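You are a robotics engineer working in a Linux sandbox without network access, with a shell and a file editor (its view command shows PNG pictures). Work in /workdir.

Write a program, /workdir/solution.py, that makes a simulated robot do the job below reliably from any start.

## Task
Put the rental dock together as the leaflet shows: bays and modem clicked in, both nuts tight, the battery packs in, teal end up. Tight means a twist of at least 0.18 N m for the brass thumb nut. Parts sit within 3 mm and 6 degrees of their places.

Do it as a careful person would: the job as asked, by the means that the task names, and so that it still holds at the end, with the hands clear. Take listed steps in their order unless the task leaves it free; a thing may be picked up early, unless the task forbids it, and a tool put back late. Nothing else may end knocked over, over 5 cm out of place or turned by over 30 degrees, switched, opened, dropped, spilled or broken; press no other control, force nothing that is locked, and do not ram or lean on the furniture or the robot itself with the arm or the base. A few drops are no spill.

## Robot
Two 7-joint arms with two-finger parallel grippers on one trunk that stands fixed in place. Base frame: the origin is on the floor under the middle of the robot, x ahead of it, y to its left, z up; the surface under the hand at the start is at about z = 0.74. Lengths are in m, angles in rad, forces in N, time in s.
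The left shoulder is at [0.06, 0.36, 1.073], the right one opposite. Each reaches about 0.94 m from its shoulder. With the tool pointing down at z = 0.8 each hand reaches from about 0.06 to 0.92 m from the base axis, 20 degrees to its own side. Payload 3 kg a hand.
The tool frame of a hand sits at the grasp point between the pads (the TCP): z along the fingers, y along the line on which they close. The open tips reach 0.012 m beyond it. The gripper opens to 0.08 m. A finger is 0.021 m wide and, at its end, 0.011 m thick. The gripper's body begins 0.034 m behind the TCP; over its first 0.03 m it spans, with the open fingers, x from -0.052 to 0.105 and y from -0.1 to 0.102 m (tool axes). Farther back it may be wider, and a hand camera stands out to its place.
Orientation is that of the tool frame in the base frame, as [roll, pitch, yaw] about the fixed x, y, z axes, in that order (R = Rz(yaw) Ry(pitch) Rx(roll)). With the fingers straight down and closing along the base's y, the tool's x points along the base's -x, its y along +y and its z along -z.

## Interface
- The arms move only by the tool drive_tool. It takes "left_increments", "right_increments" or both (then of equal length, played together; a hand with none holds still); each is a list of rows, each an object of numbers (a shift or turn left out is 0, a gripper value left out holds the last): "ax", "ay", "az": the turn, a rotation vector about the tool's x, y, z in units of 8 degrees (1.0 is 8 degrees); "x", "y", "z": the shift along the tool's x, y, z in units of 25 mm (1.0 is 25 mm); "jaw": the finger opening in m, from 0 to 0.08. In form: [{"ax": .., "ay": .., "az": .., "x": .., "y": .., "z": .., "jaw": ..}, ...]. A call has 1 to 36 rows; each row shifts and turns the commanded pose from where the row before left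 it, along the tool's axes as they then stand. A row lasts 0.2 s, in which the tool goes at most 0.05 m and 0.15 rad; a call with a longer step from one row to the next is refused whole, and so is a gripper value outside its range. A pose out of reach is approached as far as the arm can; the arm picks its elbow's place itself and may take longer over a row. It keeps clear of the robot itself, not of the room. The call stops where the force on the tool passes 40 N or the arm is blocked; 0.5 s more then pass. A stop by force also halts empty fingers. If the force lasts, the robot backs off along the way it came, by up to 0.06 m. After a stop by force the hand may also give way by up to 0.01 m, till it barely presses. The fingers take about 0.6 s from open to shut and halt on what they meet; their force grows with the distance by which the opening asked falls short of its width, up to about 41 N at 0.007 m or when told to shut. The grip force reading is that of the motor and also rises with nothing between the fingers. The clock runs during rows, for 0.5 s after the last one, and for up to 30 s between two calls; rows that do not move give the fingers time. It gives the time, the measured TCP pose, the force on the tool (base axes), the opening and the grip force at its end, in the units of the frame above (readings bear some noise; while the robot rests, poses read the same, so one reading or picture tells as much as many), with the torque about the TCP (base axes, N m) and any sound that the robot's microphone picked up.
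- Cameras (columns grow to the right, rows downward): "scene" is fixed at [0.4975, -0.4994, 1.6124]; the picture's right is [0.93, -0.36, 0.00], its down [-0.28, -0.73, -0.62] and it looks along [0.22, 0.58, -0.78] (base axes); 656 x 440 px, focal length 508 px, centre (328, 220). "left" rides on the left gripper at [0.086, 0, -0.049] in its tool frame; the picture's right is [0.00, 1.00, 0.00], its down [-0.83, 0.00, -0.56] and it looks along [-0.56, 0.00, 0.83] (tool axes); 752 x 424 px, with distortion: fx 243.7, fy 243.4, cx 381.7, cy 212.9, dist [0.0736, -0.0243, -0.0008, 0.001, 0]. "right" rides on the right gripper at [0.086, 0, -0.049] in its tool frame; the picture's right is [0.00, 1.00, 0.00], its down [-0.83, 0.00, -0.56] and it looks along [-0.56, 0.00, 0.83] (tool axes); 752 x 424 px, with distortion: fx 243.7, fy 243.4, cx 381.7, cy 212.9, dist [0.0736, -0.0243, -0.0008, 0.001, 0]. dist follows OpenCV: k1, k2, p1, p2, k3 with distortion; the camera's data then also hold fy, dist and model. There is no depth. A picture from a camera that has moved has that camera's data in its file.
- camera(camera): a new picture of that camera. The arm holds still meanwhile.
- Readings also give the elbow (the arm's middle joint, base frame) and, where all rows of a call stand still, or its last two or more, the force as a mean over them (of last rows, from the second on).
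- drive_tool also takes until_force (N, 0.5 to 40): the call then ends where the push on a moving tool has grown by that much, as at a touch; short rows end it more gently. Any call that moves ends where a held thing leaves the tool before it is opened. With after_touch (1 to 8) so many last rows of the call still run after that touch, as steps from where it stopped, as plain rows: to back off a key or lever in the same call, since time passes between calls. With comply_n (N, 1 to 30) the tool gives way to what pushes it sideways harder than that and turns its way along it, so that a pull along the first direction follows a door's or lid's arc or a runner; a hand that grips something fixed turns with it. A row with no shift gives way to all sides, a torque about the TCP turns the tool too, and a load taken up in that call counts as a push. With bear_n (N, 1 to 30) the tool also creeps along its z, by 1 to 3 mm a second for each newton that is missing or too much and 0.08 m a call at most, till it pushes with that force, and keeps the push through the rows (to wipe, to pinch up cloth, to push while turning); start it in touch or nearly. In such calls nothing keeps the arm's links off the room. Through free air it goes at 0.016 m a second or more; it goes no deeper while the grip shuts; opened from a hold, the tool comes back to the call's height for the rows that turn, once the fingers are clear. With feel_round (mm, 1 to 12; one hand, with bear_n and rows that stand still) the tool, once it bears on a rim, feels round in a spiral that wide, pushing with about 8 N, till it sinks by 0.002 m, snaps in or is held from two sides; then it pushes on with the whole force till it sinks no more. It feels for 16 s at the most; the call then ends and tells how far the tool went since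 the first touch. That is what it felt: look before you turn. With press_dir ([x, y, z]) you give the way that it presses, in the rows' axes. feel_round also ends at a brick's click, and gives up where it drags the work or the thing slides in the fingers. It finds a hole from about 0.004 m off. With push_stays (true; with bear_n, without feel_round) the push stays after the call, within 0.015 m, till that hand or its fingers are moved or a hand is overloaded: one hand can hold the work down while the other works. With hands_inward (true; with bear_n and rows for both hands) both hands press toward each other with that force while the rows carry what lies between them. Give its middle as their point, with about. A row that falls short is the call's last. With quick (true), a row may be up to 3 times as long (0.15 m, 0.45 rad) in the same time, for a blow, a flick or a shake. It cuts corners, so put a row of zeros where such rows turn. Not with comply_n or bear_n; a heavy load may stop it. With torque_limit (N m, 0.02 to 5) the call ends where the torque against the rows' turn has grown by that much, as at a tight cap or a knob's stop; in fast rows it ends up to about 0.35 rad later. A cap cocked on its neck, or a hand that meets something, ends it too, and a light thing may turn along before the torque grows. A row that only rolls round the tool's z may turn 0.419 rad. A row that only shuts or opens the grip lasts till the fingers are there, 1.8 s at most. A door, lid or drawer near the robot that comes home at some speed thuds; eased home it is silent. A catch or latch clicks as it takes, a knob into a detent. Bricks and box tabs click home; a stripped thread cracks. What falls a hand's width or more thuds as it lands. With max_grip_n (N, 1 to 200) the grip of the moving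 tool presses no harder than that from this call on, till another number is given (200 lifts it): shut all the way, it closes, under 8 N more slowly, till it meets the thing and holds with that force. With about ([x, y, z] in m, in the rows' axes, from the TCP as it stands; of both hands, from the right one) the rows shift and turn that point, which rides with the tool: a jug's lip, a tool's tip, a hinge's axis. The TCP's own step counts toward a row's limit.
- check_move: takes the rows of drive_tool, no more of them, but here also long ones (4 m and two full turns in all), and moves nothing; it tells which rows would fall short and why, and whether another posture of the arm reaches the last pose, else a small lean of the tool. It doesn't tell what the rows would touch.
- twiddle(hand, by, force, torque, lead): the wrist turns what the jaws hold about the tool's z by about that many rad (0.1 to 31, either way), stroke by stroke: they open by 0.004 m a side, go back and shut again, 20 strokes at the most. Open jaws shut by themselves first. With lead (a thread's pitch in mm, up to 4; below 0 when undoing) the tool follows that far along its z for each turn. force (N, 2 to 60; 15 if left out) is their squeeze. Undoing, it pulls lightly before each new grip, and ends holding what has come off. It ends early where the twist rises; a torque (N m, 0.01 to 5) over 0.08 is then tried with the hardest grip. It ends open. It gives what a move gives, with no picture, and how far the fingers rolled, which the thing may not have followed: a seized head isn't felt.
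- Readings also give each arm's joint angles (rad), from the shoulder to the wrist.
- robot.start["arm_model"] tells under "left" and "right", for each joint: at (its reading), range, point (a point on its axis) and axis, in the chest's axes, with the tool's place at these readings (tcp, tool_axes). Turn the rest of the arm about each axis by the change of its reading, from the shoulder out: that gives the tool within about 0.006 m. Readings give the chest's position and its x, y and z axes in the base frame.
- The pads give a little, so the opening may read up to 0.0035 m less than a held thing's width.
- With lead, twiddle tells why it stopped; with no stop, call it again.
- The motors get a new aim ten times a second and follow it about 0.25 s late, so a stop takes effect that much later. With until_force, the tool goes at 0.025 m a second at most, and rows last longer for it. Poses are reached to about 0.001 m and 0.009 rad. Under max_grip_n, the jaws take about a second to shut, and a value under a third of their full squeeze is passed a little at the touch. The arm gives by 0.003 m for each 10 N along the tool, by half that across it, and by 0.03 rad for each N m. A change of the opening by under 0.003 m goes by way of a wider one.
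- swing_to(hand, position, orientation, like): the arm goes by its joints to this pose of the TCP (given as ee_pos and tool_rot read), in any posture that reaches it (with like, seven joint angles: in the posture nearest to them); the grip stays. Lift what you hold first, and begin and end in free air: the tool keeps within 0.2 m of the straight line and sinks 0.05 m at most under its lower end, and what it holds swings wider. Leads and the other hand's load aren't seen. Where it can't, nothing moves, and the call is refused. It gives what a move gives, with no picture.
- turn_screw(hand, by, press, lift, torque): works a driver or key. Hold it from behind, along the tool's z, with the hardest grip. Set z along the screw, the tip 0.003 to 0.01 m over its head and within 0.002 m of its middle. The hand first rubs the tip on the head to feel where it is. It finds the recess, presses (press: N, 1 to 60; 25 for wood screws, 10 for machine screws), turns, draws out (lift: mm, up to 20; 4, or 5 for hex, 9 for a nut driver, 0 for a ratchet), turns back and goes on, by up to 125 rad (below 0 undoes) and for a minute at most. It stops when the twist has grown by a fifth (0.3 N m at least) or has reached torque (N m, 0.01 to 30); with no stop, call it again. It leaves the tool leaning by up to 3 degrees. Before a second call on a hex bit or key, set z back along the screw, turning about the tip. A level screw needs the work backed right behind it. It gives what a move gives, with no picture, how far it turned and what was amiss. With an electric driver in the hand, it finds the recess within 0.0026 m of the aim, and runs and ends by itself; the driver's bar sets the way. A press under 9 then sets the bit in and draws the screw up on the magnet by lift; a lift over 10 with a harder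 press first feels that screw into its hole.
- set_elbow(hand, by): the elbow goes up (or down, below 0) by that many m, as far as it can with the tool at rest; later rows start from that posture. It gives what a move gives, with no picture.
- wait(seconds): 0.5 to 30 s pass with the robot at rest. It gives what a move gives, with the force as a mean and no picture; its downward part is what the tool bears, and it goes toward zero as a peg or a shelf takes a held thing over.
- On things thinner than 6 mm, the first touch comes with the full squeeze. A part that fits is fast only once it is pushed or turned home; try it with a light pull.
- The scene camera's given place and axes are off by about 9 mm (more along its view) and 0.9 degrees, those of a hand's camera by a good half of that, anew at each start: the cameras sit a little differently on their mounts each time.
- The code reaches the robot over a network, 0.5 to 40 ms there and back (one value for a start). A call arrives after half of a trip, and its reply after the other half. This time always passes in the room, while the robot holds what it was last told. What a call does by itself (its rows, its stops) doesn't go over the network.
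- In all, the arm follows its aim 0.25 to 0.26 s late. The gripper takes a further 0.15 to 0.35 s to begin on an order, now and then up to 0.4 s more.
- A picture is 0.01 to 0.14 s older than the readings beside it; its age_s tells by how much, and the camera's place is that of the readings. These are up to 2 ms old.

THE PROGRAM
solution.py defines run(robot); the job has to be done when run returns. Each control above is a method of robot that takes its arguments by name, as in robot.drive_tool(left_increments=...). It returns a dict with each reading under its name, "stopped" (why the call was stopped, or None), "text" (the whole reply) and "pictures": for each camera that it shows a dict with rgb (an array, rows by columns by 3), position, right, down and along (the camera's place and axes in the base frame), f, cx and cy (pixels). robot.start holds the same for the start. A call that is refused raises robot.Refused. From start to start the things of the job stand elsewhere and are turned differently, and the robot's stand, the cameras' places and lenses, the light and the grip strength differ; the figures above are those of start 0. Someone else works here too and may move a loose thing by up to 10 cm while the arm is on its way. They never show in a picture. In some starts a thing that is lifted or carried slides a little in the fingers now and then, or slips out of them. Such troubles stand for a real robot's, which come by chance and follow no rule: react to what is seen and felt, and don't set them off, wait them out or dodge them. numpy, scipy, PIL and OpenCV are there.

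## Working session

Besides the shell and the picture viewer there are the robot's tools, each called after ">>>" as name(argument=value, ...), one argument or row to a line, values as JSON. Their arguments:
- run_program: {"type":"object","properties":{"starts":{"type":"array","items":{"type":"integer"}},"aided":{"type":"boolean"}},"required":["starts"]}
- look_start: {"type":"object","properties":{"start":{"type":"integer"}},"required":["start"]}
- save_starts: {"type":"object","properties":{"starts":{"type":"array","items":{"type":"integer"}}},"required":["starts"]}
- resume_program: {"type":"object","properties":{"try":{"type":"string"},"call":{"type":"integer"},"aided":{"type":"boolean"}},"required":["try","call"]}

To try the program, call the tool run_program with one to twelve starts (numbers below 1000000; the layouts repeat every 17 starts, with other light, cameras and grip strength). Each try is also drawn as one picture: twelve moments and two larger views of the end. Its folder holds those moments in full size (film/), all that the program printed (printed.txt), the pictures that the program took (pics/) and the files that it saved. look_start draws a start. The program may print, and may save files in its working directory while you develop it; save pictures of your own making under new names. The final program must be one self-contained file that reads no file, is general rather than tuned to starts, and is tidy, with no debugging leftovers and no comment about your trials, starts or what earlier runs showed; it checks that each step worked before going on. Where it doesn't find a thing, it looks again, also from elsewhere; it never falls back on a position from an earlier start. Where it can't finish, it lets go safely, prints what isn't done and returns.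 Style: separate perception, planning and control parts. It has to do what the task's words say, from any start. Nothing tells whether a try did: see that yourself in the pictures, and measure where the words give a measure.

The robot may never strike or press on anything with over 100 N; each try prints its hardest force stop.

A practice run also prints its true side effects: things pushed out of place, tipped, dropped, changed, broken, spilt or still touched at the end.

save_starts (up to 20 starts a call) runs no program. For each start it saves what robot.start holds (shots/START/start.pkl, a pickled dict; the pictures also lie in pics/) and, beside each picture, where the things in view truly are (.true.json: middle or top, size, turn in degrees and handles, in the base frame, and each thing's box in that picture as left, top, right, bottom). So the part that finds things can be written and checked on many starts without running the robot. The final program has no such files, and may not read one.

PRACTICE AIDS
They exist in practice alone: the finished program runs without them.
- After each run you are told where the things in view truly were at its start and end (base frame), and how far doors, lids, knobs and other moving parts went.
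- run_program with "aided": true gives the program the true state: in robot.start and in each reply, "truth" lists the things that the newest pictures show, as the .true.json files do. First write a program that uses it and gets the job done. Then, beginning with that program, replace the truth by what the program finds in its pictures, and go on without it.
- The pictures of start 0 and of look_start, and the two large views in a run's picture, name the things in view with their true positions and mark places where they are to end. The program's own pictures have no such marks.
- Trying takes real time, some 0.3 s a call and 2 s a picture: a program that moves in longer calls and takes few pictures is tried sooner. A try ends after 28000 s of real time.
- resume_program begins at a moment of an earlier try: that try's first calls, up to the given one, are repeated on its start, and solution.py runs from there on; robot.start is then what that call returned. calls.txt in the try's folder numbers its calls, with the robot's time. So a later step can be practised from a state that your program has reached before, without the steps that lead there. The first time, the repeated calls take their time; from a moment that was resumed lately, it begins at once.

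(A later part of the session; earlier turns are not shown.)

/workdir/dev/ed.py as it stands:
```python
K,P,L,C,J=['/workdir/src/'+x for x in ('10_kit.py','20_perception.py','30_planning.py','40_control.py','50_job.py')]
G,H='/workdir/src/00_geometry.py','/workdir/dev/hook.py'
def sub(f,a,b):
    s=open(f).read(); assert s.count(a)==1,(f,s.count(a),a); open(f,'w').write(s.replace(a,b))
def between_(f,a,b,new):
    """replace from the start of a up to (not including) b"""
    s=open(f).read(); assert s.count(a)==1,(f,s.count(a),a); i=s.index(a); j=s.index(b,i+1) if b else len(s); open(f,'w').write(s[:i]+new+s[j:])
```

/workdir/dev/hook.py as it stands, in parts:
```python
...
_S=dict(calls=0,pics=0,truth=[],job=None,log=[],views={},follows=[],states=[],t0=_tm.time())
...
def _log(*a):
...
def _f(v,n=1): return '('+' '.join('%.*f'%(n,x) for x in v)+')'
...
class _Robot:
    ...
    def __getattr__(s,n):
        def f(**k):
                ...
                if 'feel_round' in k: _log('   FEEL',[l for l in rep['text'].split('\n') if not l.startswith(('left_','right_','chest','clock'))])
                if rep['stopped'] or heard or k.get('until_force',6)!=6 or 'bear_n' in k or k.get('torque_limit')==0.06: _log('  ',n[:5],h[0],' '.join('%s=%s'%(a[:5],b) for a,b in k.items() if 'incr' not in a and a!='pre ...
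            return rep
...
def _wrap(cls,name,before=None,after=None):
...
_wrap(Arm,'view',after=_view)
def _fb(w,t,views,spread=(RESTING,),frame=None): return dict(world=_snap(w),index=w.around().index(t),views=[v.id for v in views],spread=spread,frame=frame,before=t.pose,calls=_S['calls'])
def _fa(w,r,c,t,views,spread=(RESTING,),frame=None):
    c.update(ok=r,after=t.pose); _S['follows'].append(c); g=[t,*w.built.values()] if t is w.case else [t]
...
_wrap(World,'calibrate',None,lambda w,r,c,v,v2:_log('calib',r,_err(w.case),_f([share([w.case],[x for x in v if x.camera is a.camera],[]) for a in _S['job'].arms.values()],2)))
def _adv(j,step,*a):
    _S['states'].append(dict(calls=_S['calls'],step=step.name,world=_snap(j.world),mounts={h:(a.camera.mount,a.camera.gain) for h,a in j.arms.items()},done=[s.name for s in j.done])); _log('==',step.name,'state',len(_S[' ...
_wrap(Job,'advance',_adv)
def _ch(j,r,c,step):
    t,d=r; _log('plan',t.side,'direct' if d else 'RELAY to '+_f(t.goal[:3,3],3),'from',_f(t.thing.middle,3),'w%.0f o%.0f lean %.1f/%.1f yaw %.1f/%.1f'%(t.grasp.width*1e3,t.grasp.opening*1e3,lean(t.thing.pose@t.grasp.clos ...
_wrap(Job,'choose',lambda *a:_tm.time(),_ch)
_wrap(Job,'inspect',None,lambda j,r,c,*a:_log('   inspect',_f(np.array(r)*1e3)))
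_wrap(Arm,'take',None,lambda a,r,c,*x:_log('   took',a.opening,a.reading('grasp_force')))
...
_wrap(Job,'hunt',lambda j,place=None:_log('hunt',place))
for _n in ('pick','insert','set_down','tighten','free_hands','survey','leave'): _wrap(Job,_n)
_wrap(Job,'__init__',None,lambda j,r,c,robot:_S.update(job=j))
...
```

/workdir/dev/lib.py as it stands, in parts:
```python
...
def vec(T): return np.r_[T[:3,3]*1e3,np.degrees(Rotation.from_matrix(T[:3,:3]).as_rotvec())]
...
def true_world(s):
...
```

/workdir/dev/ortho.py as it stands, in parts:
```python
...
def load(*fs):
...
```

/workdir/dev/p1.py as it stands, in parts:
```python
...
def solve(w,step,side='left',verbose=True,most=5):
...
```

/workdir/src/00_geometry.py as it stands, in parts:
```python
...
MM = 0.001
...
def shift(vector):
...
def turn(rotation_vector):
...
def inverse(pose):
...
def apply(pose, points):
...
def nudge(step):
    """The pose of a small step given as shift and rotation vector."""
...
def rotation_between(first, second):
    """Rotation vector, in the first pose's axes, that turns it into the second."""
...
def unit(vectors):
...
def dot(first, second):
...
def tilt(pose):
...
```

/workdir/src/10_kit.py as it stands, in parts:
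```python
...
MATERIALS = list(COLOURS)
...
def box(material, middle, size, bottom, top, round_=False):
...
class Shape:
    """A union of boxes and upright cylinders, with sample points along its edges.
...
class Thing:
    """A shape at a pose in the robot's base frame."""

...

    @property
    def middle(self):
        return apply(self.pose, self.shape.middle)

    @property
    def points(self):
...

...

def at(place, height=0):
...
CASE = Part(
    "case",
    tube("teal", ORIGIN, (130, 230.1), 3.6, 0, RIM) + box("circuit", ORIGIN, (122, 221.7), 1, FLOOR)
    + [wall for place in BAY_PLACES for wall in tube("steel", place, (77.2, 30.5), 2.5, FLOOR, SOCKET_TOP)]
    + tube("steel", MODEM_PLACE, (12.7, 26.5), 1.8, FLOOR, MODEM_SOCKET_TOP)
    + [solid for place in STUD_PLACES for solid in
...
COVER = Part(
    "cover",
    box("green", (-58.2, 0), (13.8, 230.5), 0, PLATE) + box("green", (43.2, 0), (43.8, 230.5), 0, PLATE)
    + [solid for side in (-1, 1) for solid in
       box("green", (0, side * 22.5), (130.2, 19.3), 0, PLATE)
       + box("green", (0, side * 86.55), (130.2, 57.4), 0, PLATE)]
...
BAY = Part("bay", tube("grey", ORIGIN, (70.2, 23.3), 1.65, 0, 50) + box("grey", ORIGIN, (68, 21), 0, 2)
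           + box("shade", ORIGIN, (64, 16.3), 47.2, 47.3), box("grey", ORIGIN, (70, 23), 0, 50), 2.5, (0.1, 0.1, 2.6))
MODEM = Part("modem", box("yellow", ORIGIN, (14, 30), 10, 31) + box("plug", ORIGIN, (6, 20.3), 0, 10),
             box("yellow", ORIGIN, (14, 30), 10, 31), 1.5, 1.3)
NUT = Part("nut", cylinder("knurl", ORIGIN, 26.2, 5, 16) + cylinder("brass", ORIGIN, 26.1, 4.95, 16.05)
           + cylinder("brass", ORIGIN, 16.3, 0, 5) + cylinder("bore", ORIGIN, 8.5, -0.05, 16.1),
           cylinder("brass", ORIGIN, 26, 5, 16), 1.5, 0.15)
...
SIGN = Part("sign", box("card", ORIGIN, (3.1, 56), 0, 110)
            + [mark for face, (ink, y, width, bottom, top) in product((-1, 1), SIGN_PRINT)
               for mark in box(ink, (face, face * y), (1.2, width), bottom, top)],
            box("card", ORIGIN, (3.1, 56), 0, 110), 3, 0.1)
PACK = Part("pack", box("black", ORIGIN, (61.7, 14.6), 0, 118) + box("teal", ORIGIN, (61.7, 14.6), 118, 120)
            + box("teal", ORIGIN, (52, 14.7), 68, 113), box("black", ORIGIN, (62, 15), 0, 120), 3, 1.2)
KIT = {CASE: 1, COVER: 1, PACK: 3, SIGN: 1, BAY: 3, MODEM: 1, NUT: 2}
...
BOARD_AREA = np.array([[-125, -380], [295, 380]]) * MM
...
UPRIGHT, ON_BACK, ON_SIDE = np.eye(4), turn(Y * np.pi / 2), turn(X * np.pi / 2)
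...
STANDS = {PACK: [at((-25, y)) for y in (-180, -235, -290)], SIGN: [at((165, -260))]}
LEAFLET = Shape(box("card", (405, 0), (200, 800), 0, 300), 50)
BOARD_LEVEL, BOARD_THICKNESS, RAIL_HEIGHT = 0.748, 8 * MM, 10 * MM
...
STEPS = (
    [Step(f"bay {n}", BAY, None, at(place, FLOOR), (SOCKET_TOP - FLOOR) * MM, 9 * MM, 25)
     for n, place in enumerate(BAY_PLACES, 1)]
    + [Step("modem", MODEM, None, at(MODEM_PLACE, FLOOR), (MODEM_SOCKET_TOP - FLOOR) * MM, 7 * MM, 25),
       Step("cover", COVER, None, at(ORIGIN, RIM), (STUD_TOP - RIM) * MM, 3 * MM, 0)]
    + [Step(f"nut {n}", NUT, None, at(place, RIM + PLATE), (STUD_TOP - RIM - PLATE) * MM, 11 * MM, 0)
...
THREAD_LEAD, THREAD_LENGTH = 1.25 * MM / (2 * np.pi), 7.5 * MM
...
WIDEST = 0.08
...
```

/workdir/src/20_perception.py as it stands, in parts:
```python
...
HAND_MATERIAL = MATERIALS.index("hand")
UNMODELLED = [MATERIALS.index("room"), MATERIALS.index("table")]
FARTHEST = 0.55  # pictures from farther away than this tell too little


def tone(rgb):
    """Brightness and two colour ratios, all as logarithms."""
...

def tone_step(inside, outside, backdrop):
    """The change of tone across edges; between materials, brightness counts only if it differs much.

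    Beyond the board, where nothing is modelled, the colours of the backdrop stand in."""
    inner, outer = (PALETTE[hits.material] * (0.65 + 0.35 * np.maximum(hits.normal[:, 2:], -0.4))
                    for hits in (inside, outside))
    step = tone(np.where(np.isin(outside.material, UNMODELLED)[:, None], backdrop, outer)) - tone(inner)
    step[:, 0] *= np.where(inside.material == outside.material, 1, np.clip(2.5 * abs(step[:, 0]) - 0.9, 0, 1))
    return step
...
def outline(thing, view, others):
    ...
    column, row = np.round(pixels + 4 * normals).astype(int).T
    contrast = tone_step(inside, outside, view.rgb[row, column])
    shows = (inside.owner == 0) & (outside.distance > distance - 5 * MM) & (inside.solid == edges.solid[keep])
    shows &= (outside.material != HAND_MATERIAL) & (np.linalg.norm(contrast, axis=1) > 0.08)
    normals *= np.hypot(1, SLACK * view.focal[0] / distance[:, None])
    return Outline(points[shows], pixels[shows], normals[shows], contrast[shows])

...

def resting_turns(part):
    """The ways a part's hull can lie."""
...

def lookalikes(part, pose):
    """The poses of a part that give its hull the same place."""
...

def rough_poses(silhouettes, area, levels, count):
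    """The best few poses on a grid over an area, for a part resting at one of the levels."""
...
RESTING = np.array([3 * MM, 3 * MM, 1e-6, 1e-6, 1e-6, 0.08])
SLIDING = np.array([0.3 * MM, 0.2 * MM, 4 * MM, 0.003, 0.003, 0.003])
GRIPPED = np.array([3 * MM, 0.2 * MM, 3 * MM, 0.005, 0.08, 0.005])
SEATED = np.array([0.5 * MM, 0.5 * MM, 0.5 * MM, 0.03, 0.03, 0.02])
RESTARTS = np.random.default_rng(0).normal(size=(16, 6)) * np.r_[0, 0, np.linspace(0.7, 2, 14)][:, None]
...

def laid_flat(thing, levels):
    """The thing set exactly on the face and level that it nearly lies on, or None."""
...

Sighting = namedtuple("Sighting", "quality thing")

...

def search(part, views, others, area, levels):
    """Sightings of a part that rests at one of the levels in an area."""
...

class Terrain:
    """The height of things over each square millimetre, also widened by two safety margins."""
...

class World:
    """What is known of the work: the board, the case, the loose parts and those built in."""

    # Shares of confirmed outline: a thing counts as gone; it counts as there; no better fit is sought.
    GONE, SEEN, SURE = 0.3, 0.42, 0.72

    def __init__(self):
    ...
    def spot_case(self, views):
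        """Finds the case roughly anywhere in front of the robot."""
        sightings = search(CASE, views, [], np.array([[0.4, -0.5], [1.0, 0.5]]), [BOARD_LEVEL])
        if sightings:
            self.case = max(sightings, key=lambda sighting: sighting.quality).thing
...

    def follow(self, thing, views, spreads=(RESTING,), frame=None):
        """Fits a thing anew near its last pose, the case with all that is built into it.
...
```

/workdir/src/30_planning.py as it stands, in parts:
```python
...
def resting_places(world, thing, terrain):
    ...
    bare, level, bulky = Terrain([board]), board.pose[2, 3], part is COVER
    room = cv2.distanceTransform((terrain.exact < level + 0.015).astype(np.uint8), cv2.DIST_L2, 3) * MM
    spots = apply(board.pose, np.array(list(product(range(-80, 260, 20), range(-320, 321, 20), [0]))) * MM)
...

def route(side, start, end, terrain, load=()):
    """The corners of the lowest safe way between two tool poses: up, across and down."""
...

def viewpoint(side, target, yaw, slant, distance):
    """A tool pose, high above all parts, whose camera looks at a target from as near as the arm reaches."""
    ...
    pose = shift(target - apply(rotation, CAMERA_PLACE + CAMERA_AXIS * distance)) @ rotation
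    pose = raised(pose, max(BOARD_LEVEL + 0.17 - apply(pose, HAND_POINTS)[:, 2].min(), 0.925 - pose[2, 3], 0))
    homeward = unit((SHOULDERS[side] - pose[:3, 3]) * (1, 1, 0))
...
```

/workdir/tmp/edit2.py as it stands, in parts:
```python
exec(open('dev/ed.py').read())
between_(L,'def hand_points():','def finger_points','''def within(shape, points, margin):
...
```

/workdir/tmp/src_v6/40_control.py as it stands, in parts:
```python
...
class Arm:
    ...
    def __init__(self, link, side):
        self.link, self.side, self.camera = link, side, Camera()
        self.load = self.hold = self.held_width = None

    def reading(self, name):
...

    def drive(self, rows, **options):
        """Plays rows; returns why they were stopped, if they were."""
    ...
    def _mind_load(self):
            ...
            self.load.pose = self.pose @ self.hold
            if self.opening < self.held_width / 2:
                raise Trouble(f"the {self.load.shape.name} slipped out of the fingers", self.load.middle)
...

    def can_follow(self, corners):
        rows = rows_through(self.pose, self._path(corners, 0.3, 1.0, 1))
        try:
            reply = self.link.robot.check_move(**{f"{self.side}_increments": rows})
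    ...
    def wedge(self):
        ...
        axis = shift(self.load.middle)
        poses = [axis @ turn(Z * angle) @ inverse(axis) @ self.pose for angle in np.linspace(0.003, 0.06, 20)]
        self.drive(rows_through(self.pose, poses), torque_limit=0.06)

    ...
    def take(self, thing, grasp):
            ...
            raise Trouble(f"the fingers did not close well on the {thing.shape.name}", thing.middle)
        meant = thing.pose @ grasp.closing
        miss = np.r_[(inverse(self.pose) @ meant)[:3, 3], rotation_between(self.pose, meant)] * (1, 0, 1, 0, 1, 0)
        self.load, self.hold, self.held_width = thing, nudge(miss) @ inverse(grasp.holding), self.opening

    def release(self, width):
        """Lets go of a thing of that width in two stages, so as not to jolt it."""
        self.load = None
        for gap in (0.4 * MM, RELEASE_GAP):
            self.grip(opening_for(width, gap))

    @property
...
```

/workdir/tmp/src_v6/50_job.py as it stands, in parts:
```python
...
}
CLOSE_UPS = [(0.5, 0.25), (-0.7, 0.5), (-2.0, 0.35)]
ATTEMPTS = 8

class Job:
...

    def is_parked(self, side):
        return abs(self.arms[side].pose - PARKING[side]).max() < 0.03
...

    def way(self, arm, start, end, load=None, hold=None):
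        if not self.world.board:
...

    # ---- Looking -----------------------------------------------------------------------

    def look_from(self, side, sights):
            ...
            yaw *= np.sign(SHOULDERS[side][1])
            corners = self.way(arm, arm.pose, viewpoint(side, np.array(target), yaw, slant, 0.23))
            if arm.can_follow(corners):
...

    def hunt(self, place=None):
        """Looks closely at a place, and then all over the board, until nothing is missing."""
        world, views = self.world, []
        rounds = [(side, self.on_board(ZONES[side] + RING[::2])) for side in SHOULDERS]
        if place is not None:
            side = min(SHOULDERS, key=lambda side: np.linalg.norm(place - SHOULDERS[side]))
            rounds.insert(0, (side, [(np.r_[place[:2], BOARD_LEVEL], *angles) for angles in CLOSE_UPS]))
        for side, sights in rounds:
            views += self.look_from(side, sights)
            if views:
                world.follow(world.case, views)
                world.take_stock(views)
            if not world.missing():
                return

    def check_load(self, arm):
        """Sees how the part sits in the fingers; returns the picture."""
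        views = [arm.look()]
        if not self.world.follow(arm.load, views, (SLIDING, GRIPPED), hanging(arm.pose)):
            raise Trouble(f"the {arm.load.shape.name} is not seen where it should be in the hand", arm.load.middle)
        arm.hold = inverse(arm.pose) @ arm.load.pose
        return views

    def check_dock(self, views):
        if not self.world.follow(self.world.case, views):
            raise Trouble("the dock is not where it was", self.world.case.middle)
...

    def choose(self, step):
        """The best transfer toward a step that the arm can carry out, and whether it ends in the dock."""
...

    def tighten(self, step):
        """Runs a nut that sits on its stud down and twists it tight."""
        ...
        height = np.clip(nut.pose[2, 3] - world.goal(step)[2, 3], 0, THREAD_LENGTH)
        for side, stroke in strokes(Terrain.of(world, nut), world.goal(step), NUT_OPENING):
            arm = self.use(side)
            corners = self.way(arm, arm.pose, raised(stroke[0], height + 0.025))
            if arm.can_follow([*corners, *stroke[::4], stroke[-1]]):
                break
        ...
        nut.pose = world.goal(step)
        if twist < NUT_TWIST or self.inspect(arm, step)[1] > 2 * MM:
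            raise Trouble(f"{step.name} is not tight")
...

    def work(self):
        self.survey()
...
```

```bash
cd /workdir && cat > tmp/edit3.py <<'EOF'
exec(open('dev/ed.py').read())
sub(K,'''LEAFLET = Shape(box("card", (405, 0), (200, 800), 0, 300), 50)''','''LEAFLET = Shape([stair for k in range(10) for stair in box("card", (410 + 11 * k, 0), (200, 800), 0, 30 * k + 30)], 50)''')
EOF
python tmp/edit3.py; python dev/p1.py 2 3 | tail -n 2 > tmp/o1.txt & python dev/p1.py 5 14 4 | tail -n 3; wait; cat tmp/o1.txt
cat > dev/p3.py <<'EOF'
# random fallen poses: can the planner recover?
__name__='x'; exec(open('dev/p1.py').read())
rng=np.random.default_rng(int(sys.argv[1]))
for name,stance in (('bay 3',ON_SIDE),('bay 3',ON_BACK),('bay 3',turn(X*np.pi)),('modem',ON_BACK),('modem',ON_SIDE),('modem',turn(X*np.pi)),('nut 2',turn(X*np.pi)),('nut 2',ON_BACK),('sign',ON_BACK),('sign',ON_BACK),('pack 2',ON_SIDE),('pack 3',ON_SIDE),('pack 3',ON_BACK),('pack 1',ON_SIDE)):
    w=true_world(int(rng.choice([0,1,6,7,9,10,11,13,16])))
    for step in STEPS:
        t=[t for t in w.loose if t.shape is step.part][0]; w.loose.remove(t)
        if step.name==name: break
        t.pose=w.goal(step); w.built[step.name]=t
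    rest=[o for o in w.loose if o.shape is t.shape]; T=w.terrain()
    while True:
        t.pose=w.board.pose@at((rng.uniform(-110,200),rng.uniform(-300,300)))@turn(Z*rng.uniform(0,7))@stance@shift(-t.shape.middle); t.pose=raised(t.pose,0.748-t.bottom)
        if T.gaps(apply(t.pose,t.shape.skin),T.exact).min()>-1e-4 and T.under(apply(t.pose,t.shape.skin),T.exact).min()>0.747: break
    w.loose.append(t); _p=plans
    plans=lambda w,things,*a:_p(w,[t],*a)
    t0=time.time(); print(name,vec(inverse(w.board.pose)@shift(t.middle))[:3].round(),solve(w,step)[0],flush=True); plans=_p
EOF
python dev/p3.py 0 > tmp/o1.txt & python dev/p3.py 1; wait; cat tmp/o1.txt
```

```text
5 |bay l w23|bay l w23 c0.1|bay l w23 l0.4/0.4 c0.1|mod l w30|RELAY(0.86 -0.04 t0) r w19 l0.5/0.5 c0.3 3s|RELAY(0.84 -0.04 t0) r w19 l0.4/0.4 c0.3|cov r w71 l0.7/0.7 c0.1|nut l w26|nut l w26 l0.1/0.1|sig r w56 l0.1/0.1|pac r w15 c0.1|pac r w62 l0.1/0.1|pac r w62 l0.1/0.1 12s
14 |bay l w23|bay l w23 c0.1|bay l w23 c0.1|mod l w30|RELAY(0.81 -0.04 t0) r w19 l0.5/0.5 c0.3 3s|cov r w71 l0.4/0.4|nut r w26|nut l w26 l0.1/0.1|sig r w56|pac r w15 c0.1|pac r w62 l0.1/0.1|pac r w62 l0.1/0.1 9s
4 |bay l w23|bay l w23 c0.1|bay l w23 c0.1|mod l w30|RELAY(0.79 -0.07 t0) l w19 l0.4/0.4 c0.4 5s|cov r w71 l0.3/0.3|nut r w26|nut r w26|sig r w56|pac r w15 c0.1|pac r w62 l0.1/0.1|pac r w62 l0.1/0.1 11s
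2 |bay l w23|bay l w23 c0.1|RELAY(0.82 0.19 t0) l w70 l0.5/0.5 c0.5 13s|bay l w23 l0.1/0.1 c0.1|RELAY(0.62 0.15 t0) l w14 c0.1 10s|mod l w30|cov r w71 l0.1/0.1|nut l w26 l0.1/0.1|nut l w26 l0.9/0.7 c0.1|sig r w56 l0.1/0.1|pac r w15 c0.1|pac r w62 l0.1/0.1|pac r w62 l0.1/0.1 30s
3 |bay l w23|bay l w23 c0.1|bay l w70 l0.3/0.3 c0.5|mod l w30|cov r w71 l0.5/0.5|nut r w26|nut l w26|sig r w56|pac r w15 c0.1|pac r w62 l0.1/0.1|pac r w62 l0.1/0.1 6s
bay 3 [-60. 282.  12.] |RELAY(0.57 0.18 t0) l w70 l0.4/1.2 c0.5 9s|bay l w23 l0.0/0.0 c0.1
bay 3 [ 80. 250.  35.] |RELAY(0.67 0.20 t0) l w23 l0.5/1.1 c0.1 9s|bay l w23 l0.0/0.0 c0.1
bay 3 [  32. -263.   25.] |bay 3 NONE
modem [ 123. -211.    7.] |modem NONE
modem [ 134. -185.   15.] |modem NONE
modem [157. 226.  16.] |RELAY(0.57 0.30 t90) l w30 l0.8/0.7 c1.2 9s|RELAY(0.57 0.28 t0) l w30 l0.8/0.8 c0.5 9s|mod l w30 l0.0/0.0 c0.0
nut 2 [-108.   87.    8.] |RELAY(0.56 0.29 t90) l w26 l1.1/0.4 c0.5 9s|nut l w26 l0.9/0.7 c0.1
nut 2 [ 149. -131.   13.] |RELAY(0.58 0.20 t90) r w26 l0.1/0.1 c0.1 12s|nut r w26 l0.9/0.7 c0.1
sign [140. 278.   2.] |RELAY(0.77 0.19 t90) l w56 l0.0/0.0 c1.0|sig l w56 l0.8/0.8 c1.5
sign [  73. -285.    2.] |sig r w56 l0.8/0.8 c1.5
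pack 2 [146. 231.   7.] |RELAY(0.62 -0.22 t0) l w62 l0.8/0.8 c0.5 3s|pac l w15 l0.2/0.2 c0.1
pack 3 [-34. 161.   7.] |pack 3 NONE
pack 3 [-91. 195.  31.] |pac l w15 l1.1/0.5 c0.1
pack 1 [-30. 158.   7.] |pack 1 NONE
bay 3 [142. 248.  12.] |RELAY(0.83 0.28 t0) l w70 l0.7/0.9 c0.5 12s|bay l w23 l0.0/0.0 c0.1
bay 3 [  9. 298.  35.] |RELAY(0.69 0.38 t0) l w23 l0.8/0.8 c0.0 10s|bay l w23 l0.0/0.0 c0.1
bay 3 [-68. 133.  25.] |RELAY(0.60 0.30 t90) l w70 l0.7/0.8 c1.1 9s|bay l w70 l1.2/0.4 c0.7 9s
modem [ 11. 234.   7.] |RELAY(0.57 0.28 t0) l w30 l0.8/0.8 c0.5 9s|mod l w30 l0.0/0.0 c0.0
modem [-84. 200.  15.] |modem NONE
modem [-36. 226.  16.] |RELAY(0.55 0.32 t90) l w30 l0.7/0.8 c1.2 11s|RELAY(0.57 0.32 t0) l w30 l0.4/1.2 c0.1 10s|mod l w30 l0.0/0.0 c0.0
nut 2 [ 85. 256.   8.] |nut 2 NONE
nut 2 [186.  -0.  13.] |RELAY(0.70 0.30 t90) l w26 l0.3/0.3 c0.0 15s|nut l w26 l0.9/0.7 c0.1
sign [198. 269.   2.] |sig l w56 l0.8/0.8 c1.5
sign [110. 259.   2.] |RELAY(0.77 0.29 t90) l w56 l0.0/0.0 c1.0|sig l w56 l0.8/0.8 c1.5
pack 2 [178. 281.   7.] |RELAY(0.63 0.22 t90) l w62 l0.0/0.0 c0.0 4s|RELAY(0.62 -0.22 t0) l w62 l0.8/0.8 c0.0 3s|pac l w15 l0.2/0.2 c0.1
pack 3 [158. 289.   7.] |RELAY(0.63 0.22 t90) l w62 l0.0/0.0 c0.0 3s|pac r w62 l0.8/0.8 c0.0
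pack 3 [192. 234.  31.] |pack 3 NONE
pack 1 [ 23. 280.   7.] |RELAY(0.63 0.22 t90) l w62 l0.0/0.0 c0.0|pac l w62 l0.8/0.8 c0.0
```

```bash
cd /workdir && cat > tmp/edit4.py <<'EOF'
exec(open('dev/ed.py').read())
# ---------------- perception
s=open(P).read(); i=s.index('class Terrain:'); j=s.index('class World:'); terr=s[i:j]; s=s[:i]+s[j:]
open(P,'w').write(s.replace('def resting_turns(part):',terr+'def resting_turns(part):'))
sub(P,'''    step = tone(np.where(np.isin(outside.material, UNMODELLED)[:, None], backdrop, outer)) - tone(inner)
''','''    unknown = np.isin(outside.material, UNMODELLED) | mirrors(outside, rays)
    step = tone(np.where(unknown[:, None], backdrop, outer)) - tone(inner)
''')
sub(P,'''def tone_step(inside, outside, backdrop):
    """The change of tone across edges; between materials, brightness counts only if it differs much.

    Beyond the board, where nothing is modelled, the colours of the backdrop stand in."""''','''def mirrors(hits, rays):
    """Where rays graze a glossy face, which then shows the colours of other things."""
    return np.isin(hits.material, GLOSSY) & (abs(dot(hits.normal, rays)) < 0.3)


def tone_step(inside, outside, rays, backdrop):
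    """The change of tone across edges; between materials, brightness counts only if it differs much.

    Where the drawings do not tell what shows outside, the colours of the backdrop stand in."""''')
sub(P,'''UNMODELLED = [MATERIALS.index("room"), MATERIALS.index("table")]
''','''UNMODELLED = [MATERIALS.index("room"), MATERIALS.index("table")]
GLOSSY = [MATERIALS.index("black"), MATERIALS.index("teal")]
''')
sub(P,'''    contrast = tone_step(inside, outside, view.rgb[row, column])
''','''    rays = unit(sharp - eye)
    contrast = tone_step(inside, outside, rays, view.rgb[row, column])
''')
sub(P,'''    shows &= (outside.material != HAND_MATERIAL) & (np.linalg.norm(contrast, axis=1) > 0.08)
''','''    shows &= (outside.material != HAND_MATERIAL) & (np.linalg.norm(contrast, axis=1) > 0.08)
    shows &= ~(mirrors(inside, rays) & (thing.shape is PACK))
''')
between_(P,'def resting_turns(part):','def lookalikes','')
between_(P,'def rough_poses(','FREE = ','''def best_distinct(silhouettes, poses, margin, count):
    """The best scoring of many poses, leaving out those much like a better one."""
    chunks = np.array_split(poses, len(poses) // 2000 + 1) if len(poses) else []
    scores = np.concatenate([[]] + [silhouettes.score(chunk, margin) for chunk in chunks])
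    best = []
    while len(best) < count and scores.max(initial=0) > 0.2:
        best.append(poses[scores.argmax()])
        near = np.linalg.norm((poses - best[-1])[:, :3] @ np.r_[silhouettes.part.hull.middle, 1], axis=1) < 0.02
        scores[near & (abs(poses[:, 2, :3] @ best[-1][2, :3]) > 0.85)] = 0
    return best


def flat_poses(silhouettes, area, step):
    """Poses on a grid over an area in which a part lies flat on the board and its colour shows."""
    part = silhouettes.part
    grid = np.stack(np.meshgrid(*(np.arange(low, high, step) for low, high in area.T), [0]), -1).reshape(-1, 3)
    probes = np.array([0 * X] + [X, Y, -X, -Y] * (part in (CASE, COVER))) * 40 * MM
    stances = {CASE: [UPRIGHT], COVER: [UPRIGHT, shift(Z * RAIL_HEIGHT)], SIGN: [UPRIGHT, ON_BACK],
               NUT: [UPRIGHT, ON_BACK]}.get(part, [UPRIGHT, ON_BACK, ON_SIDE])
    poses = []
    for stance in stances:
        stance = shift(Z * (BOARD_LEVEL - min(apply(stance, part.corners)[:, 2].min(), 0))) @ stance
        middle = apply(stance, part.hull.middle)
        presence = silhouettes.presence(grid[:, None] + middle[2] * Z + probes).max(1)
        likely = np.argsort(-presence)[:min(500, (presence > 0.4).sum())]
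        stands_round = part.round and tilt(stance) < 0.1
        for yaw in [0] if stands_round else np.arange(0, np.pi, np.clip(3 * step / max(part.size), 0.15, 0.3)):
            batch = np.tile(turn(Z * yaw) @ shift(middle * (-1, -1, 0)) @ stance, (len(likely), 1, 1))
            batch[:, :3, 3] += grid[likely]
            poses.extend(batch)
    return np.array(poses)


def tumbled_poses(silhouettes, area, step, terrain, count=24000):
    """Poses turned at random round the points above the terrain where a part's colour shows in most views."""
    part, random = silhouettes.part, np.random.default_rng(0)
    axes = [np.arange(low, high, step) for low, high in (*area.T, BOARD_LEVEL + np.array([0, 0.15]))]
    grid = np.stack(np.meshgrid(*axes), -1).reshape(-1, 3)
    grid = grid[(terrain.gaps(grid[None], terrain.exact)[0] > 0)
                & (terrain.gaps(grid[None], terrain.wide)[0] < 0.6 * max(part.size))]
    probes = np.array([0 * X, X, Y, -X, -Y]) * np.median(part.hull.size) * (0.3 if part is COVER else 0.15)
    presence = silhouettes.presence(grid[:, None] + probes).mean(1)
    likely = grid[np.argsort(-presence)[:min(600, (presence > 0.45).sum())]]
    if not len(likely):
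        return np.zeros((0, 4, 4))
    turns = random.normal(size=(count, 4)) * ((0.15, 0.15, 1, 1) if part is COVER else 1)
    poses = np.tile(np.eye(4), (count, 1, 1))
    poses[:, :3, :3] = Rotation.from_quat(turns).as_matrix()
    poses[:, :3, 3] = likely[random.integers(len(likely), size=count)]
    return poses @ shift(-part.hull.middle)


''')
between_(P,'SLIDING = ','SEATED = ','''SLIDING = np.array([0.3 * MM, 0.1 * MM, 4 * MM, 0.0005, 0.002, 0.0005])
PIVOTING = np.array([3 * MM, 0.1 * MM, 3 * MM, 0.0005, 0.12, 0.0005])
''')
between_(P,'def laid_flat(','Sighting = ','''def lies_flat(thing):
    return abs(thing.pose[2, :3]).max() > 1 - 1e-5


def laid_flat(thing, terrain):
    """The thing set exactly on the face and the level that it nearly lies on, or None."""
    axis = abs(thing.pose[2, :3]).argmax()
    up = thing.pose[:3, axis] * np.sign(thing.pose[2, axis])
    middle = shift(thing.middle)
    flat = Thing(thing.shape, middle @ turn(unit(np.cross(up, Z)) * np.arccos(min(up[2], 1)))
                 @ inverse(middle) @ thing.pose)
    drop = min(terrain.under(apply(flat.pose, flat.shape.skin), terrain.exact) - flat.bottom, key=abs)
    flat.pose = shift(Z * drop) @ flat.pose
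    return flat if abs(drop) < 6 * MM else None


def best_fit(part, pose, views, others, terrain):
    """Of the poses that look like the one given, the one that fits the edges best."""
    results = []
    for rank, guess in enumerate(sorted(lookalikes(part, pose), key=lambda pose: round(tilt(pose)))):
        free = Thing(part, guess)
        refine([free], views, others, FREE, (4, 3, 2))
        flat = laid_flat(free, terrain)
        if flat:
            refine([flat], views, others, RESTING, (4, 3, 2))
        for thing, favour in ((flat, 0.06), (free, 0)):
            if thing and thing.bottom > BOARD_LEVEL - 12 * MM:
                confirmed, expected = agreement([thing], views, others)
                results.append((confirmed - (0.4 - favour + 0.02 * rank) * expected, thing))
    return max(results, key=lambda result: result[0])[1] if results else None


''')
between_(P,'def search(','class World:','''def search(part, views, others, area, terrain, tumbled=False):
    """Sightings of a part in an area, lying flat or else tumbled in any way."""
    silhouettes = Silhouettes(part, views, others)
    step = np.clip(np.median(part.hull.size) / 8, 4 * MM, 12 * MM)
    sway = min(0.35, 8 * MM / max(part.size))
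    spread = np.array([5 * MM, 5 * MM, 5 * MM, sway, sway, 0.12])
    if tumbled:
        guesses = best_distinct(silhouettes, tumbled_poses(silhouettes, area, step, terrain), 1.3 * step, 14)
        guesses = [silhouettes.climb(pose, np.r_[[1.3 * step] * 3, [0.3] * 3], rounds=5)[0] for pose in guesses]
    else:
        guesses = best_distinct(silhouettes, flat_poses(silhouettes, area, step), step, 4 + 3 * KIT[part])
    sightings = []
    for pose, score in sorted((silhouettes.climb(pose, spread, rounds=4) for pose in guesses), key=lambda c: -c[1]):
        rivals = [quality for quality, thing in sightings if overlap(thing, Thing(part, pose))]
        if score < 0.4 or len(rivals) > 2 + 2 * tumbled or max(rivals, default=0) > 0.75:
            continue
        thing = best_fit(part, silhouettes.climb(pose, spread / 2)[0], views, others, terrain)
        if thing:
            outlined = max(silhouettes.score(thing.pose[None], 2 * MM)[0], 0)
            sightings.append(Sighting(np.sqrt(share([thing], views, others) * outlined), thing))
    return sightings


''')
sub(P,'''    # Shares of confirmed outline: a thing counts as gone; it counts as there; no better fit is sought.
    GONE, SEEN, SURE = 0.3, 0.42, 0.72
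''','''    # Shares of confirmed outline: a thing counts as gone; as there; as fairly fitted; as well fitted.
    GONE, SEEN, FAIR, SURE = 0.3, 0.42, 0.55, 0.72
''')
sub(P,'''        sightings = search(CASE, views, [], np.array([[0.4, -0.5], [1.0, 0.5]]), [BOARD_LEVEL])
''','''        plain = Terrain([Thing(Shape(box("wood", (700, 0), (900, 1400), -8, 0), 500), shift(Z * BOARD_LEVEL))])
        sightings = search(CASE, views, [], np.array([[0.4, -0.5], [1.0, 0.5]]), plain)
''')
between_(P,'    def follow(self',None,'''    def follow(self, thing, views, spreads=None, frame=None):
        """Fits a thing anew near its last pose, the case with all that is built into it.

        Each further spread has to fit clearly better. Tells whether the pictures show the thing there."""
        group = [thing, *self.built.values()] if thing is self.case else [thing]
        others = [other for other in self.around() if other not in group]
        frame, best, fitted = shift(thing.middle) if frame is None else frame, 0, []
        for rank, spread in enumerate(spreads or [RESTING if lies_flat(thing) else FREE]):
            for count, step in enumerate(RESTARTS[:3 if thing is self.case else None]):
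                moved = frame @ nudge(step * spread) @ inverse(frame)
                trial = [Thing(member.shape, moved @ member.pose) for member in group]
                refine(trial, views, others, spread, (9, 5, 3, 2) if count else (4, 2, 2), moved @ frame)
                merit = share(trial, views, others) * (1 if count else 1.05) - 0.12 * rank
                if merit > best:
                    best, fitted = merit, trial
                if best > self.SURE - 0.12 * rank:
                    break
            if best > self.FAIR:
                break
        for member, found in zip(group, fitted if best > self.SEEN else ()):
            spin = rotation_between(member.pose, found.pose)[2] * member.shape.round
            member.pose = found.pose @ turn(Z * -spin)
        return best > self.SEEN

    def drop_absent(self, views, things):
        """Forgets those of the things that pictures should show well but do not; tells whether there were any."""
        before = len(self.loose)
        for thing in list(things):
            good = [view for view in views if view.contains(view.project(thing.middle), 50)
                    and np.linalg.norm(view.pose[:3, 3] - thing.middle) < 0.4]
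            confirmed, expected = agreement([thing], good, self.around(thing))
            enough = expected >= 0.15 * len(thing.shape.corners) or expected >= 60
            if enough and confirmed < self.GONE * expected and not self.follow(thing, good):
                self.loose.remove(thing)
        return len(self.loose) < before

    def is_credible(self, thing, views, terrain):
        """Whether a thing that was sighted rests on something, is no known one, and shows in two views."""
        witnesses = sum(agreement([thing], [view], self.around())[0] >= 12 for view in views)
        return witnesses > 1 and terrain.bears(thing) and not any(overlap(thing, other) for other in self.loose)

    def take_stock(self, views):
        """Checks what is known against the pictures and searches them for what is missing."""
        self.drop_absent(views, self.loose)
        area = self.board.pose[:2, 3] + BOARD_AREA + [[-0.03], [0.03]]
        for group in ([COVER], [PACK, SIGN], [BAY], [MODEM, NUT]):
            sightings = []
            for tumbled, least in ((False, self.SURE), (True, self.SEEN)):
                terrain = self.terrain()
                sightings += [sighting for part in group if part in self.missing()
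                              for sighting in search(part, views, self.around(), area, terrain, tumbled)]
                for quality, thing in sorted(sightings, key=lambda sighting: -sighting.quality):
                    if quality > least and thing.shape in self.missing() and self.is_credible(thing, views, terrain):
                        self.loose.append(thing)

    def adopt(self, step, tolerance):
        """Counts a loose thing as built in if it sits in a step's place; tells whether one does."""
        goal = self.goal(step)
        for thing in self.loose if step.name not in self.built else ():
            miss = thing.middle - apply(goal, step.part.middle)
            miss[2] -= np.clip(miss[2], 0, THREAD_LENGTH + 2 * MM) * (step.part is NUT)
            facing = step.part.half_turn or thing.pose[:3, 0] @ goal[:3, 0] > 0
            if thing.shape is step.part and np.linalg.norm(miss) < tolerance and facing and tilt(thing.pose) < 0.2:
                self.loose.remove(thing)
                self.built[step.name] = thing
                break
        return step.name in self.built
''')
# ---------------- planning
sub(L,"(terrain.exact < level + 0.015)","(abs(terrain.exact - level - 7 * MM) < 8 * MM)")
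between_(L,'def route(','def viewpoint','''def route(world, side, start, end, load=None, hold=None):
    """The corners of the lowest safe way between two tool poses: up, across and down; none if there is no way.

    While a part is missing, the way keeps above all places where it might be."""
    if not world.board:
        return [end]
    terrain, floor = world.terrain(load), BOARD_LEVEL + (0.16 if world.missing() else 0.065)
    points = np.vstack([HAND_POINTS[::2], finger_points(WIDEST)[::5], finger_points(0)[::5],
                        *([apply(hold, load.shape.corners)] if load else [])])
    for height in np.arange(min(start[2, 3], end[2, 3]), 1.2, 0.01):
        first, last = (raised(pose, max(height - pose[2, 3], 0)) for pose in (start, end))
        swept = (apply(pose, points) for pose in [first, *between(side, first, last, 0.012, 0.08)])
        if all(cloud[:, 2].min() > floor and terrain.gaps(cloud, terrain.wide).min() > 0.012 for cloud in swept):
            return [first, last, end]
    return []


''')
sub(L,"0.925 - pose[2, 3], 0))","0.94 - pose[2, 3], 0))")
# ---------------- control
sub(C,'''        self.load = self.hold = self.held_width = None
''','''        self.load = self.hold = self.width = None
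''')
sub(C,"if self.opening < self.held_width / 2:","if not self.holds_something:")
sub(C,'''    def drive(self, rows''','''    @property
    def holds_something(self):
        return self.load is not None and self.opening > max(self.width - 3.5 * MM, 0.6 * MM) / 2

    def drive(self, rows''')
sub(C,'''    def can_follow(self, corners):
        rows = rows_through(self.pose, self._path(corners, 0.3, 1.0, 1))
''','''    def can_follow(self, *legs):
        """Whether all these lists of corners are ways, and in reach one after the other."""
        if not all(len(leg) for leg in legs):
            return False
        rows = rows_through(self.pose, self._path([corner for leg in legs for corner in leg], 0.3, 1.0, 1)) or [{}]
''')
sub(C,'''np.linspace(0.003, 0.06, 20)]
        self.drive(rows_through(self.pose, poses), torque_limit=0.06)''','''np.linspace(0.003, 0.07, 22)]
        self.drive(rows_through(self.pose, poses), torque_limit=0.12)''')
sub(C,"meant = thing.pose @ grasp.closing","meant = thing.pose @ grasp.pose")
sub(C,"self.load, self.hold, self.held_width = thing, nudge(miss) @ inverse(grasp.holding), self.opening","self.load, self.hold, self.width = thing, nudge(miss) @ inverse(grasp.pose), grasp.width")
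sub(C,'''    def release(self, width):
        """Lets go of a thing of that width in two stages, so as not to jolt it."""
        self.load = None
        for gap in (0.4 * MM, RELEASE_GAP):
            self.grip(opening_for(width, gap))
''','''    def release(self):
        """Lets go in two stages, so as not to jolt the thing, and draws the hand back."""
        self.load = None
        for gap in (0.4 * MM, 2.2 * MM):
            self.grip(opening_for(self.width, gap))
        self.glide(backed_off(self.pose, 0.04), step=0.015)
''')
# ---------------- job
between_(J,'ATTEMPTS = 8','    def is_parked','''ATTEMPTS = 12
TOLERANCE = 2.4 * MM


class Job:
    def __init__(self, robot):
        self.link, self.world = Link(robot), World()
        self.arms = {side: Arm(self.link, side) for side in SHOULDERS}
        self.done, self.clicked = [], []
        self.shunned = []  # tool poses that have failed in the present step
        self.hunts = 0

    # ---- Getting about -----------------------------------------------------------------

''')
between_(J,'    def way(self','    # ---- Looking','''    def way(self, arm, pose):
        return route(self.world, arm.side, arm.pose, pose, arm.load, arm.hold)

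    def travel(self, arm, pose):
        corners = self.way(arm, pose)
        if not corners:
            raise Trouble(f"there is no free way for the {arm.side} arm")
        arm.glide(*corners)

''')
sub(J,"self.way(arm, arm.pose, viewpoint(","self.way(arm, viewpoint(")
between_(J,'    def hunt(self','    def check_dock','''    def hunt(self, place=None):
        """Looks closely at a place, and then all over the board, until nothing is missing; each time from elsewhere."""
        world, views, veer = self.world, [], 0.5 * np.sin(2.4 * self.hunts)
        self.hunts += 1
        rounds = [(side, self.on_board(ZONES[side] + RING[::2])) for side in SHOULDERS]
        if place is not None:
            side = min(SHOULDERS, key=lambda side: np.linalg.norm(place - SHOULDERS[side]))
            rounds.insert(0, (side, [(np.r_[place[:2], BOARD_LEVEL], *angles) for angles in CLOSE_UPS]))
        for side, sights in rounds:
            views += self.look_from(side, [(target, yaw + veer, slant) for target, yaw, slant in sights])
            if views:
                world.follow(world.case, views)
                world.take_stock(views)
            if not world.missing():
                return

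    def check_load(self, arm, views):
        """Sees how the part sits in the fingers; its weight may pivot it the more, the farther out it hangs."""
        frame = hanging(arm.pose)
        lever = abs(apply(inverse(frame), arm.load.middle)[0])
        seen = self.world.follow(arm.load, views, (SLIDING + np.r_[0, 0, 0, 0, lever, 0], PIVOTING), frame)
        arm.hold = inverse(arm.pose) @ arm.load.pose
        return seen

''')
between_(J,'    def choose(self','    def tighten(self','''    def first_feasible(self, transfers):
        """The first of the transfers that its arm can carry out, if any."""
        refused = {side: [] for side in SHOULDERS}
        for transfer in transfers:
            side, thing, grasp = transfer[:3]
            pick, place = ends = np.array([thing.pose, transfer.goal]) @ grasp.pose
            if np.any(resembling(ends, refused[side])):
                continue
            arm = self.use(side)
            fetch = self.way(arm, backed_off(pick, HOVER)), [pick]
            if arm.can_follow(*fetch, route(self.world, side, pick, place, thing, inverse(grasp.pose))):
                return transfer
            refused[side].append(place if arm.can_follow(*fetch) else pick)
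            self.shunned.append(refused[side][-1])
        return None

    def choose(self, step):
        """The best transfer toward a step; what lies on the dock goes first, and a neighbour in the way is moved."""
        world = self.world
        hand_costs = np.array([0.1 * self.is_parked(side) for side in SHOULDERS])
        things = [thing for thing in world.loose if thing.shape is step.part]
        strays = [thing for thing in world.loose if world.on_dock(thing)]
        neighbours = [other for other in world.loose if other.shape not in STANDS and other.shape is not step.part
                      and any(np.linalg.norm(other.middle - thing.middle) < 0.13 for thing in things)]
        for movers, goal in (([thing for thing in strays if thing not in things], None),
                             ([thing for thing in strays if thing in things], world.goal(step)),
                             ([thing for thing in things if thing not in strays], world.goal(step)),
                             (neighbours, None)):
            transfer = self.first_feasible(plans(world, movers, goal, hand_costs, self.shunned))
            if transfer:
                return transfer
        raise Trouble(f"no hand can get at a {step.part.name}", things[0].middle if things else None)

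    def approach(self, arm, thing, tool):
        """Brings the hand to just above a pose in a thing's frame, looking twice whether all is as planned."""
        world, planned, views = self.world, thing.pose @ tool, []
        self.travel(arm, backed_off(planned, HOVER))
        for height in (0.03, 0.027):
            views.append(arm.look())
            near = [other for other in world.loose if np.linalg.norm(other.middle - thing.middle) < 0.15]
            if not world.follow(thing, views):
                world.loose.remove(thing)
            if thing not in world.loose or len(views) == 1 and world.drop_absent(views, near):
                raise Trouble(f"something has changed round the {thing.shape.name}", planned[:3, 3])
            if abs(thing.pose @ tool - planned)[:3, 3].max() > 6 * MM:
                raise Trouble(f"the {thing.shape.name} has moved", planned[:3, 3])
            arm.align(backed_off(thing.pose @ tool, height), tolerance=0.6 * MM)

    def pick(self, arm, transfer):
        """Takes a thing and lifts it. Fingers that are to end just above the ground feel for it."""
        thing, grasp = transfer.thing, transfer.grasp
        arm.grip(transfer.opening)
        self.approach(arm, thing, grasp.pose)
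        pose = thing.pose @ grasp.pose
        try:
            skims = apply(pose, finger_points(transfer.opening))[:, 2].min() < thing.bottom + 1.5 * MM
            touched = arm.feel(backed_off(pose, 4 * MM * skims), 4, 2.5 * MM)
            if touched or skims and arm.feel(backed_off(pose, -2 * MM), 2.5, 0.5 * MM):
                if np.linalg.norm((arm.pose - pose)[:3, 3]) > 2.5 * MM:
                    raise Trouble(f"the hand touched something on its way to the {thing.shape.name}", thing.middle)
                arm.glide(backed_off(arm.pose, 0.5 * MM))
            arm.take(thing, grasp)
        except Trouble:
            self.shunned.append(pose)
            raise
        arm.glide(raised(arm.pose, 0.04), step=0.015)
        if not self.check_load(arm, [arm.look()]):
            self.shunned.append(pose)
            arm.feel(pose, 3, 2 * MM)
            arm.release()
            raise Trouble(f"the {thing.shape.name} does not sit in the hand as it should", thing.middle)

    def lower(self, arm, base, goal, entry, inside, push=0):
        """Lowers the held part to a goal on the board or the case, and presses it home if it is to click.

        It meets the first rim at the height entry and is past all rims below the height inside."""
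        place, clicks = inverse(base.pose) @ goal, self.link.clicks

        def above(height):
            return raised(base.pose @ place, height) @ inverse(arm.hold)

        def height():
            return arm.pose[2, 3] - above(0)[2, 3]

        def check():
            views = [arm.look()]
            self.check_load(arm, views)
            if base is self.world.case:
                self.check_dock(views)

        self.travel(arm, above(entry + 0.025))
        for _ in range(3):
            check()
            arm.align(above(entry + 9 * MM), arm.hold[:3, 3], 0.6 * MM)
            check()
            arm.align(above(entry + 4 * MM), arm.hold[:3, 3])
            arm.feel(above(-3 * MM), 4)
            for _ in range(2):
                if height() > inside:
                    arm.feel_round(max(push, 8))
            if push and height() < inside:
                arm.feel(raised(arm.pose, -0.015), push)
            if self.link.clicks > clicks if push else height() < inside:
                return
            arm.glide(raised(arm.pose, entry + 0.02 - height()), step=0.01)
        self.shunned.append(above(0))
        raise Trouble(f"the {arm.load.shape.name} does not go into its place", goal[:3, 3])

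    def set_down(self, arm, goal):
        """Puts the held part on the board or into a stand."""
        thing, bare = arm.load, Terrain([self.world.board])
        rim = -bare.gaps(apply(goal, thing.shape.skin), bare.wide).min()
        self.lower(arm, self.world.board, goal, max(rim, 0), 12 * MM)
        arm.release()
        thing.pose = goal

    def insert(self, arm, step, goal):
        """Puts the held part into its place in the dock and looks how it sits."""
        thing = arm.load
        self.lower(arm, self.world.case, goal, step.entry, step.inside, step.push)
        if step.push:
            self.clicked.append(step.name)
        if step.part is SIGN:
            arm.wedge()
        arm.release()
        thing.pose = raised(thing.pose, (goal - thing.pose)[2, 3] * (step.part is not NUT))
        self.inspect(arm, thing)

    def inspect(self, arm, thing):
        """Fits a part in the dock to a new picture."""
        views = [arm.look()]
        self.check_dock(views)
        if not self.world.follow(thing, views, [SEATED * (1, 1, 4 if thing.shape is NUT else 1, 1, 1, 1)], thing.pose):
            raise Trouble(f"the {thing.shape.name} is not seen in its place", thing.middle)

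''')
sub(J,"strokes(Terrain.of(world, nut),","strokes(world.terrain(nut),")
sub(J,'''self.way(arm, arm.pose, raised(stroke[0], height + 0.025))
            if arm.can_follow([*corners, *stroke[::4], stroke[-1]]):''','''self.way(arm, raised(stroke[0], height + 0.025))
            if arm.can_follow(corners, stroke[::4], stroke[-1:]):''')
between_(J,'        if twist < NUT_TWIST or','    def work(self','''        self.inspect(arm, nut)
        if twist < NUT_TWIST or nut.pose[2, 3] > world.goal(step)[2, 3] + 2 * MM:
            raise Trouble(f"{step.name} is not tight", nut.middle)

    # ---- The steps ---------------------------------------------------------------------

    def is_placed(self, step):
        """Whether a step's part sits in its place; one that has clicked in is taken as it is."""
        if step.push and step.name not in self.clicked:
            return False
        return self.world.adopt(step, TOLERANCE * (3 if step.push else 1.5 if step.part is NUT else 1))

    def advance(self, step):
        """Works toward a step by one transfer; tells whether the step is done."""
        if not self.is_placed(step):
            if step.name in self.clicked:
                raise Trouble(f"the {step.name} has clicked but is not seen in its place", self.world.goal(step)[:3, 3])
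            transfer = self.choose(step)
            arm = self.arms[transfer.side]
            self.pick(arm, transfer)
            if transfer.final:
                self.insert(arm, step, transfer.goal)
            else:
                self.set_down(arm, transfer.goal)
            return False
        if step.part is NUT:
            self.tighten(step)
        return True

    def free_hands(self):
        """Puts down what a hand still holds and takes both hands up."""
        for arm in self.arms.values():
            if arm.holds_something:
                grasp = Grasp(inverse(arm.hold), arm.width, 0)
                for goal in set_downs(self.world, arm.side, arm.load, grasp, self.shunned):
                    if arm.can_follow(self.way(arm, goal @ grasp.pose)):
                        self.set_down(arm, goal)
                        break
                else:
                    arm.feel(raised(arm.pose, -0.2), 3, 3 * MM)
                    arm.release()
            if arm.load:
                self.world.loose.remove(arm.load)
                arm.load = None
            if arm.pose[2, 3] < 0.93:
                arm.grip(opening_for(arm.opening, 2.2 * MM))
                clear = backed_off(arm.pose, 0.03)
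                arm.glide(clear, raised(clear, max(0.94 - clear[2, 3], 0)), step=0.015)

    def carry_out(self, step):
        """Works at a step until it is done, looking round anew after each trouble."""
        trouble, self.shunned = None, []
        for _ in range(ATTEMPTS):
            try:
                if trouble or self.world.missing():
                    self.free_hands()
                    self.hunt(trouble and trouble.place)
                    trouble = None
                if self.advance(step):
                    return
            except Trouble as caught:
                print(f"{step.name}: {caught}")
                trouble = caught
        raise Trouble(f"the {step.name} could not be fitted")

''')
# ---------------- hook
sub(H,"spread=(RESTING,),frame=None): return","spread=None,frame=None): return")
sub(H,"views,spread=(RESTING,),frame=None):\n","views,spread=None,frame=None):\n")
between_(H,"def _ch(j","_wrap(Job,'choose'","""def _ch(j,t,c,step):
    a,b=t.thing.pose@t.grasp.pose,t.goal@t.grasp.pose; _log('plan',t.side,t.thing.shape.name,'direct' if t.final else 'RELAY to '+_f(t.goal[:3,3],3)+' t%.0f'%np.degrees(tilt(t.goal)),'from',_f(t.thing.middle,3),'t%.0f w%.0f o%.0f lean %.1f/%.1f yaw %.1f/%.1f'%(np.degrees(tilt(t.thing.pose)),t.grasp.width*1e3,t.opening*1e3,lean(a),lean(b),hand_yaw(t.side,a),hand_yaw(t.side,b)),'cost %.2f %.0fs'%(t.grasp.cost,_tm.time()-c))
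""")
sub(H,"_wrap(Job,'inspect',None,lambda j,r,c,*a:_log('   inspect',_f(np.array(r)*1e3)))","_wrap(Job,'inspect',None,lambda j,r,c,a,t:_log('   inspect',_f((t.middle-apply(j.world.goal(_S['step']),t.shape.middle))*1e3),'tilt %.1f'%np.degrees(tilt(t.pose))))")
sub(H,"def _adv(j,step,*a):\n","def _adv(j,step,*a):\n    _S['step']=step\n")
sub(H,"('pick','insert',","('approach','pick','lower','insert',")
sub(H,"k.get('torque_limit')==0.06","k.get('torque_limit')==0.12")
EOF
python tmp/edit4.py && python mk.py dev && cat dev/f1.py
```

```text
# f1.py RUN [filter]: redo follows offline with errors vs truth
exec(open('dev/lib.py').read())
R=Run(sys.argv[1]); ks=[int(a) for a in sys.argv[2:]]
def err(t,T):
    nm={'modem':'plug'}.get(t.shape.name,t.shape.name); c=[x for x in T if x['name'].endswith(nm)]
    if not c: return ''
    x=min(c,key=lambda x:np.linalg.norm(np.array(x['centre'])-t.middle))
    return 'err %s tilt %.1f/%s'%(((t.middle-x['centre'])*1e3).round(1),np.degrees(tilt(t.pose)),x['tilt'])
for k,c in enumerate(R.d['follows']):
    if 'index' not in c or (ks and k not in ks): continue
    w,t,V,c=R.follow(k); sp=c['spread']
    if not isinstance(sp,(list,tuple)):
        if np.allclose(sp,GRIPPED): sp=(SLIDING,GRIPPED); c['frame']=hanging(c['frame'])
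        else: sp=[sp]
    t0=time.time(); ok=w.follow(t,V,sp,c['frame']); dt=time.time()-t0
    g=[t,*w.built.values()] if t is w.case else [t]
    print(k,t.shape.name,'held' if c['frame'] is not None else '',ok,'%.2f'%share(g,V,[o for o in w.around() if o not in g]),err(t,V[-1].truth),'%.1fs'%dt)
```

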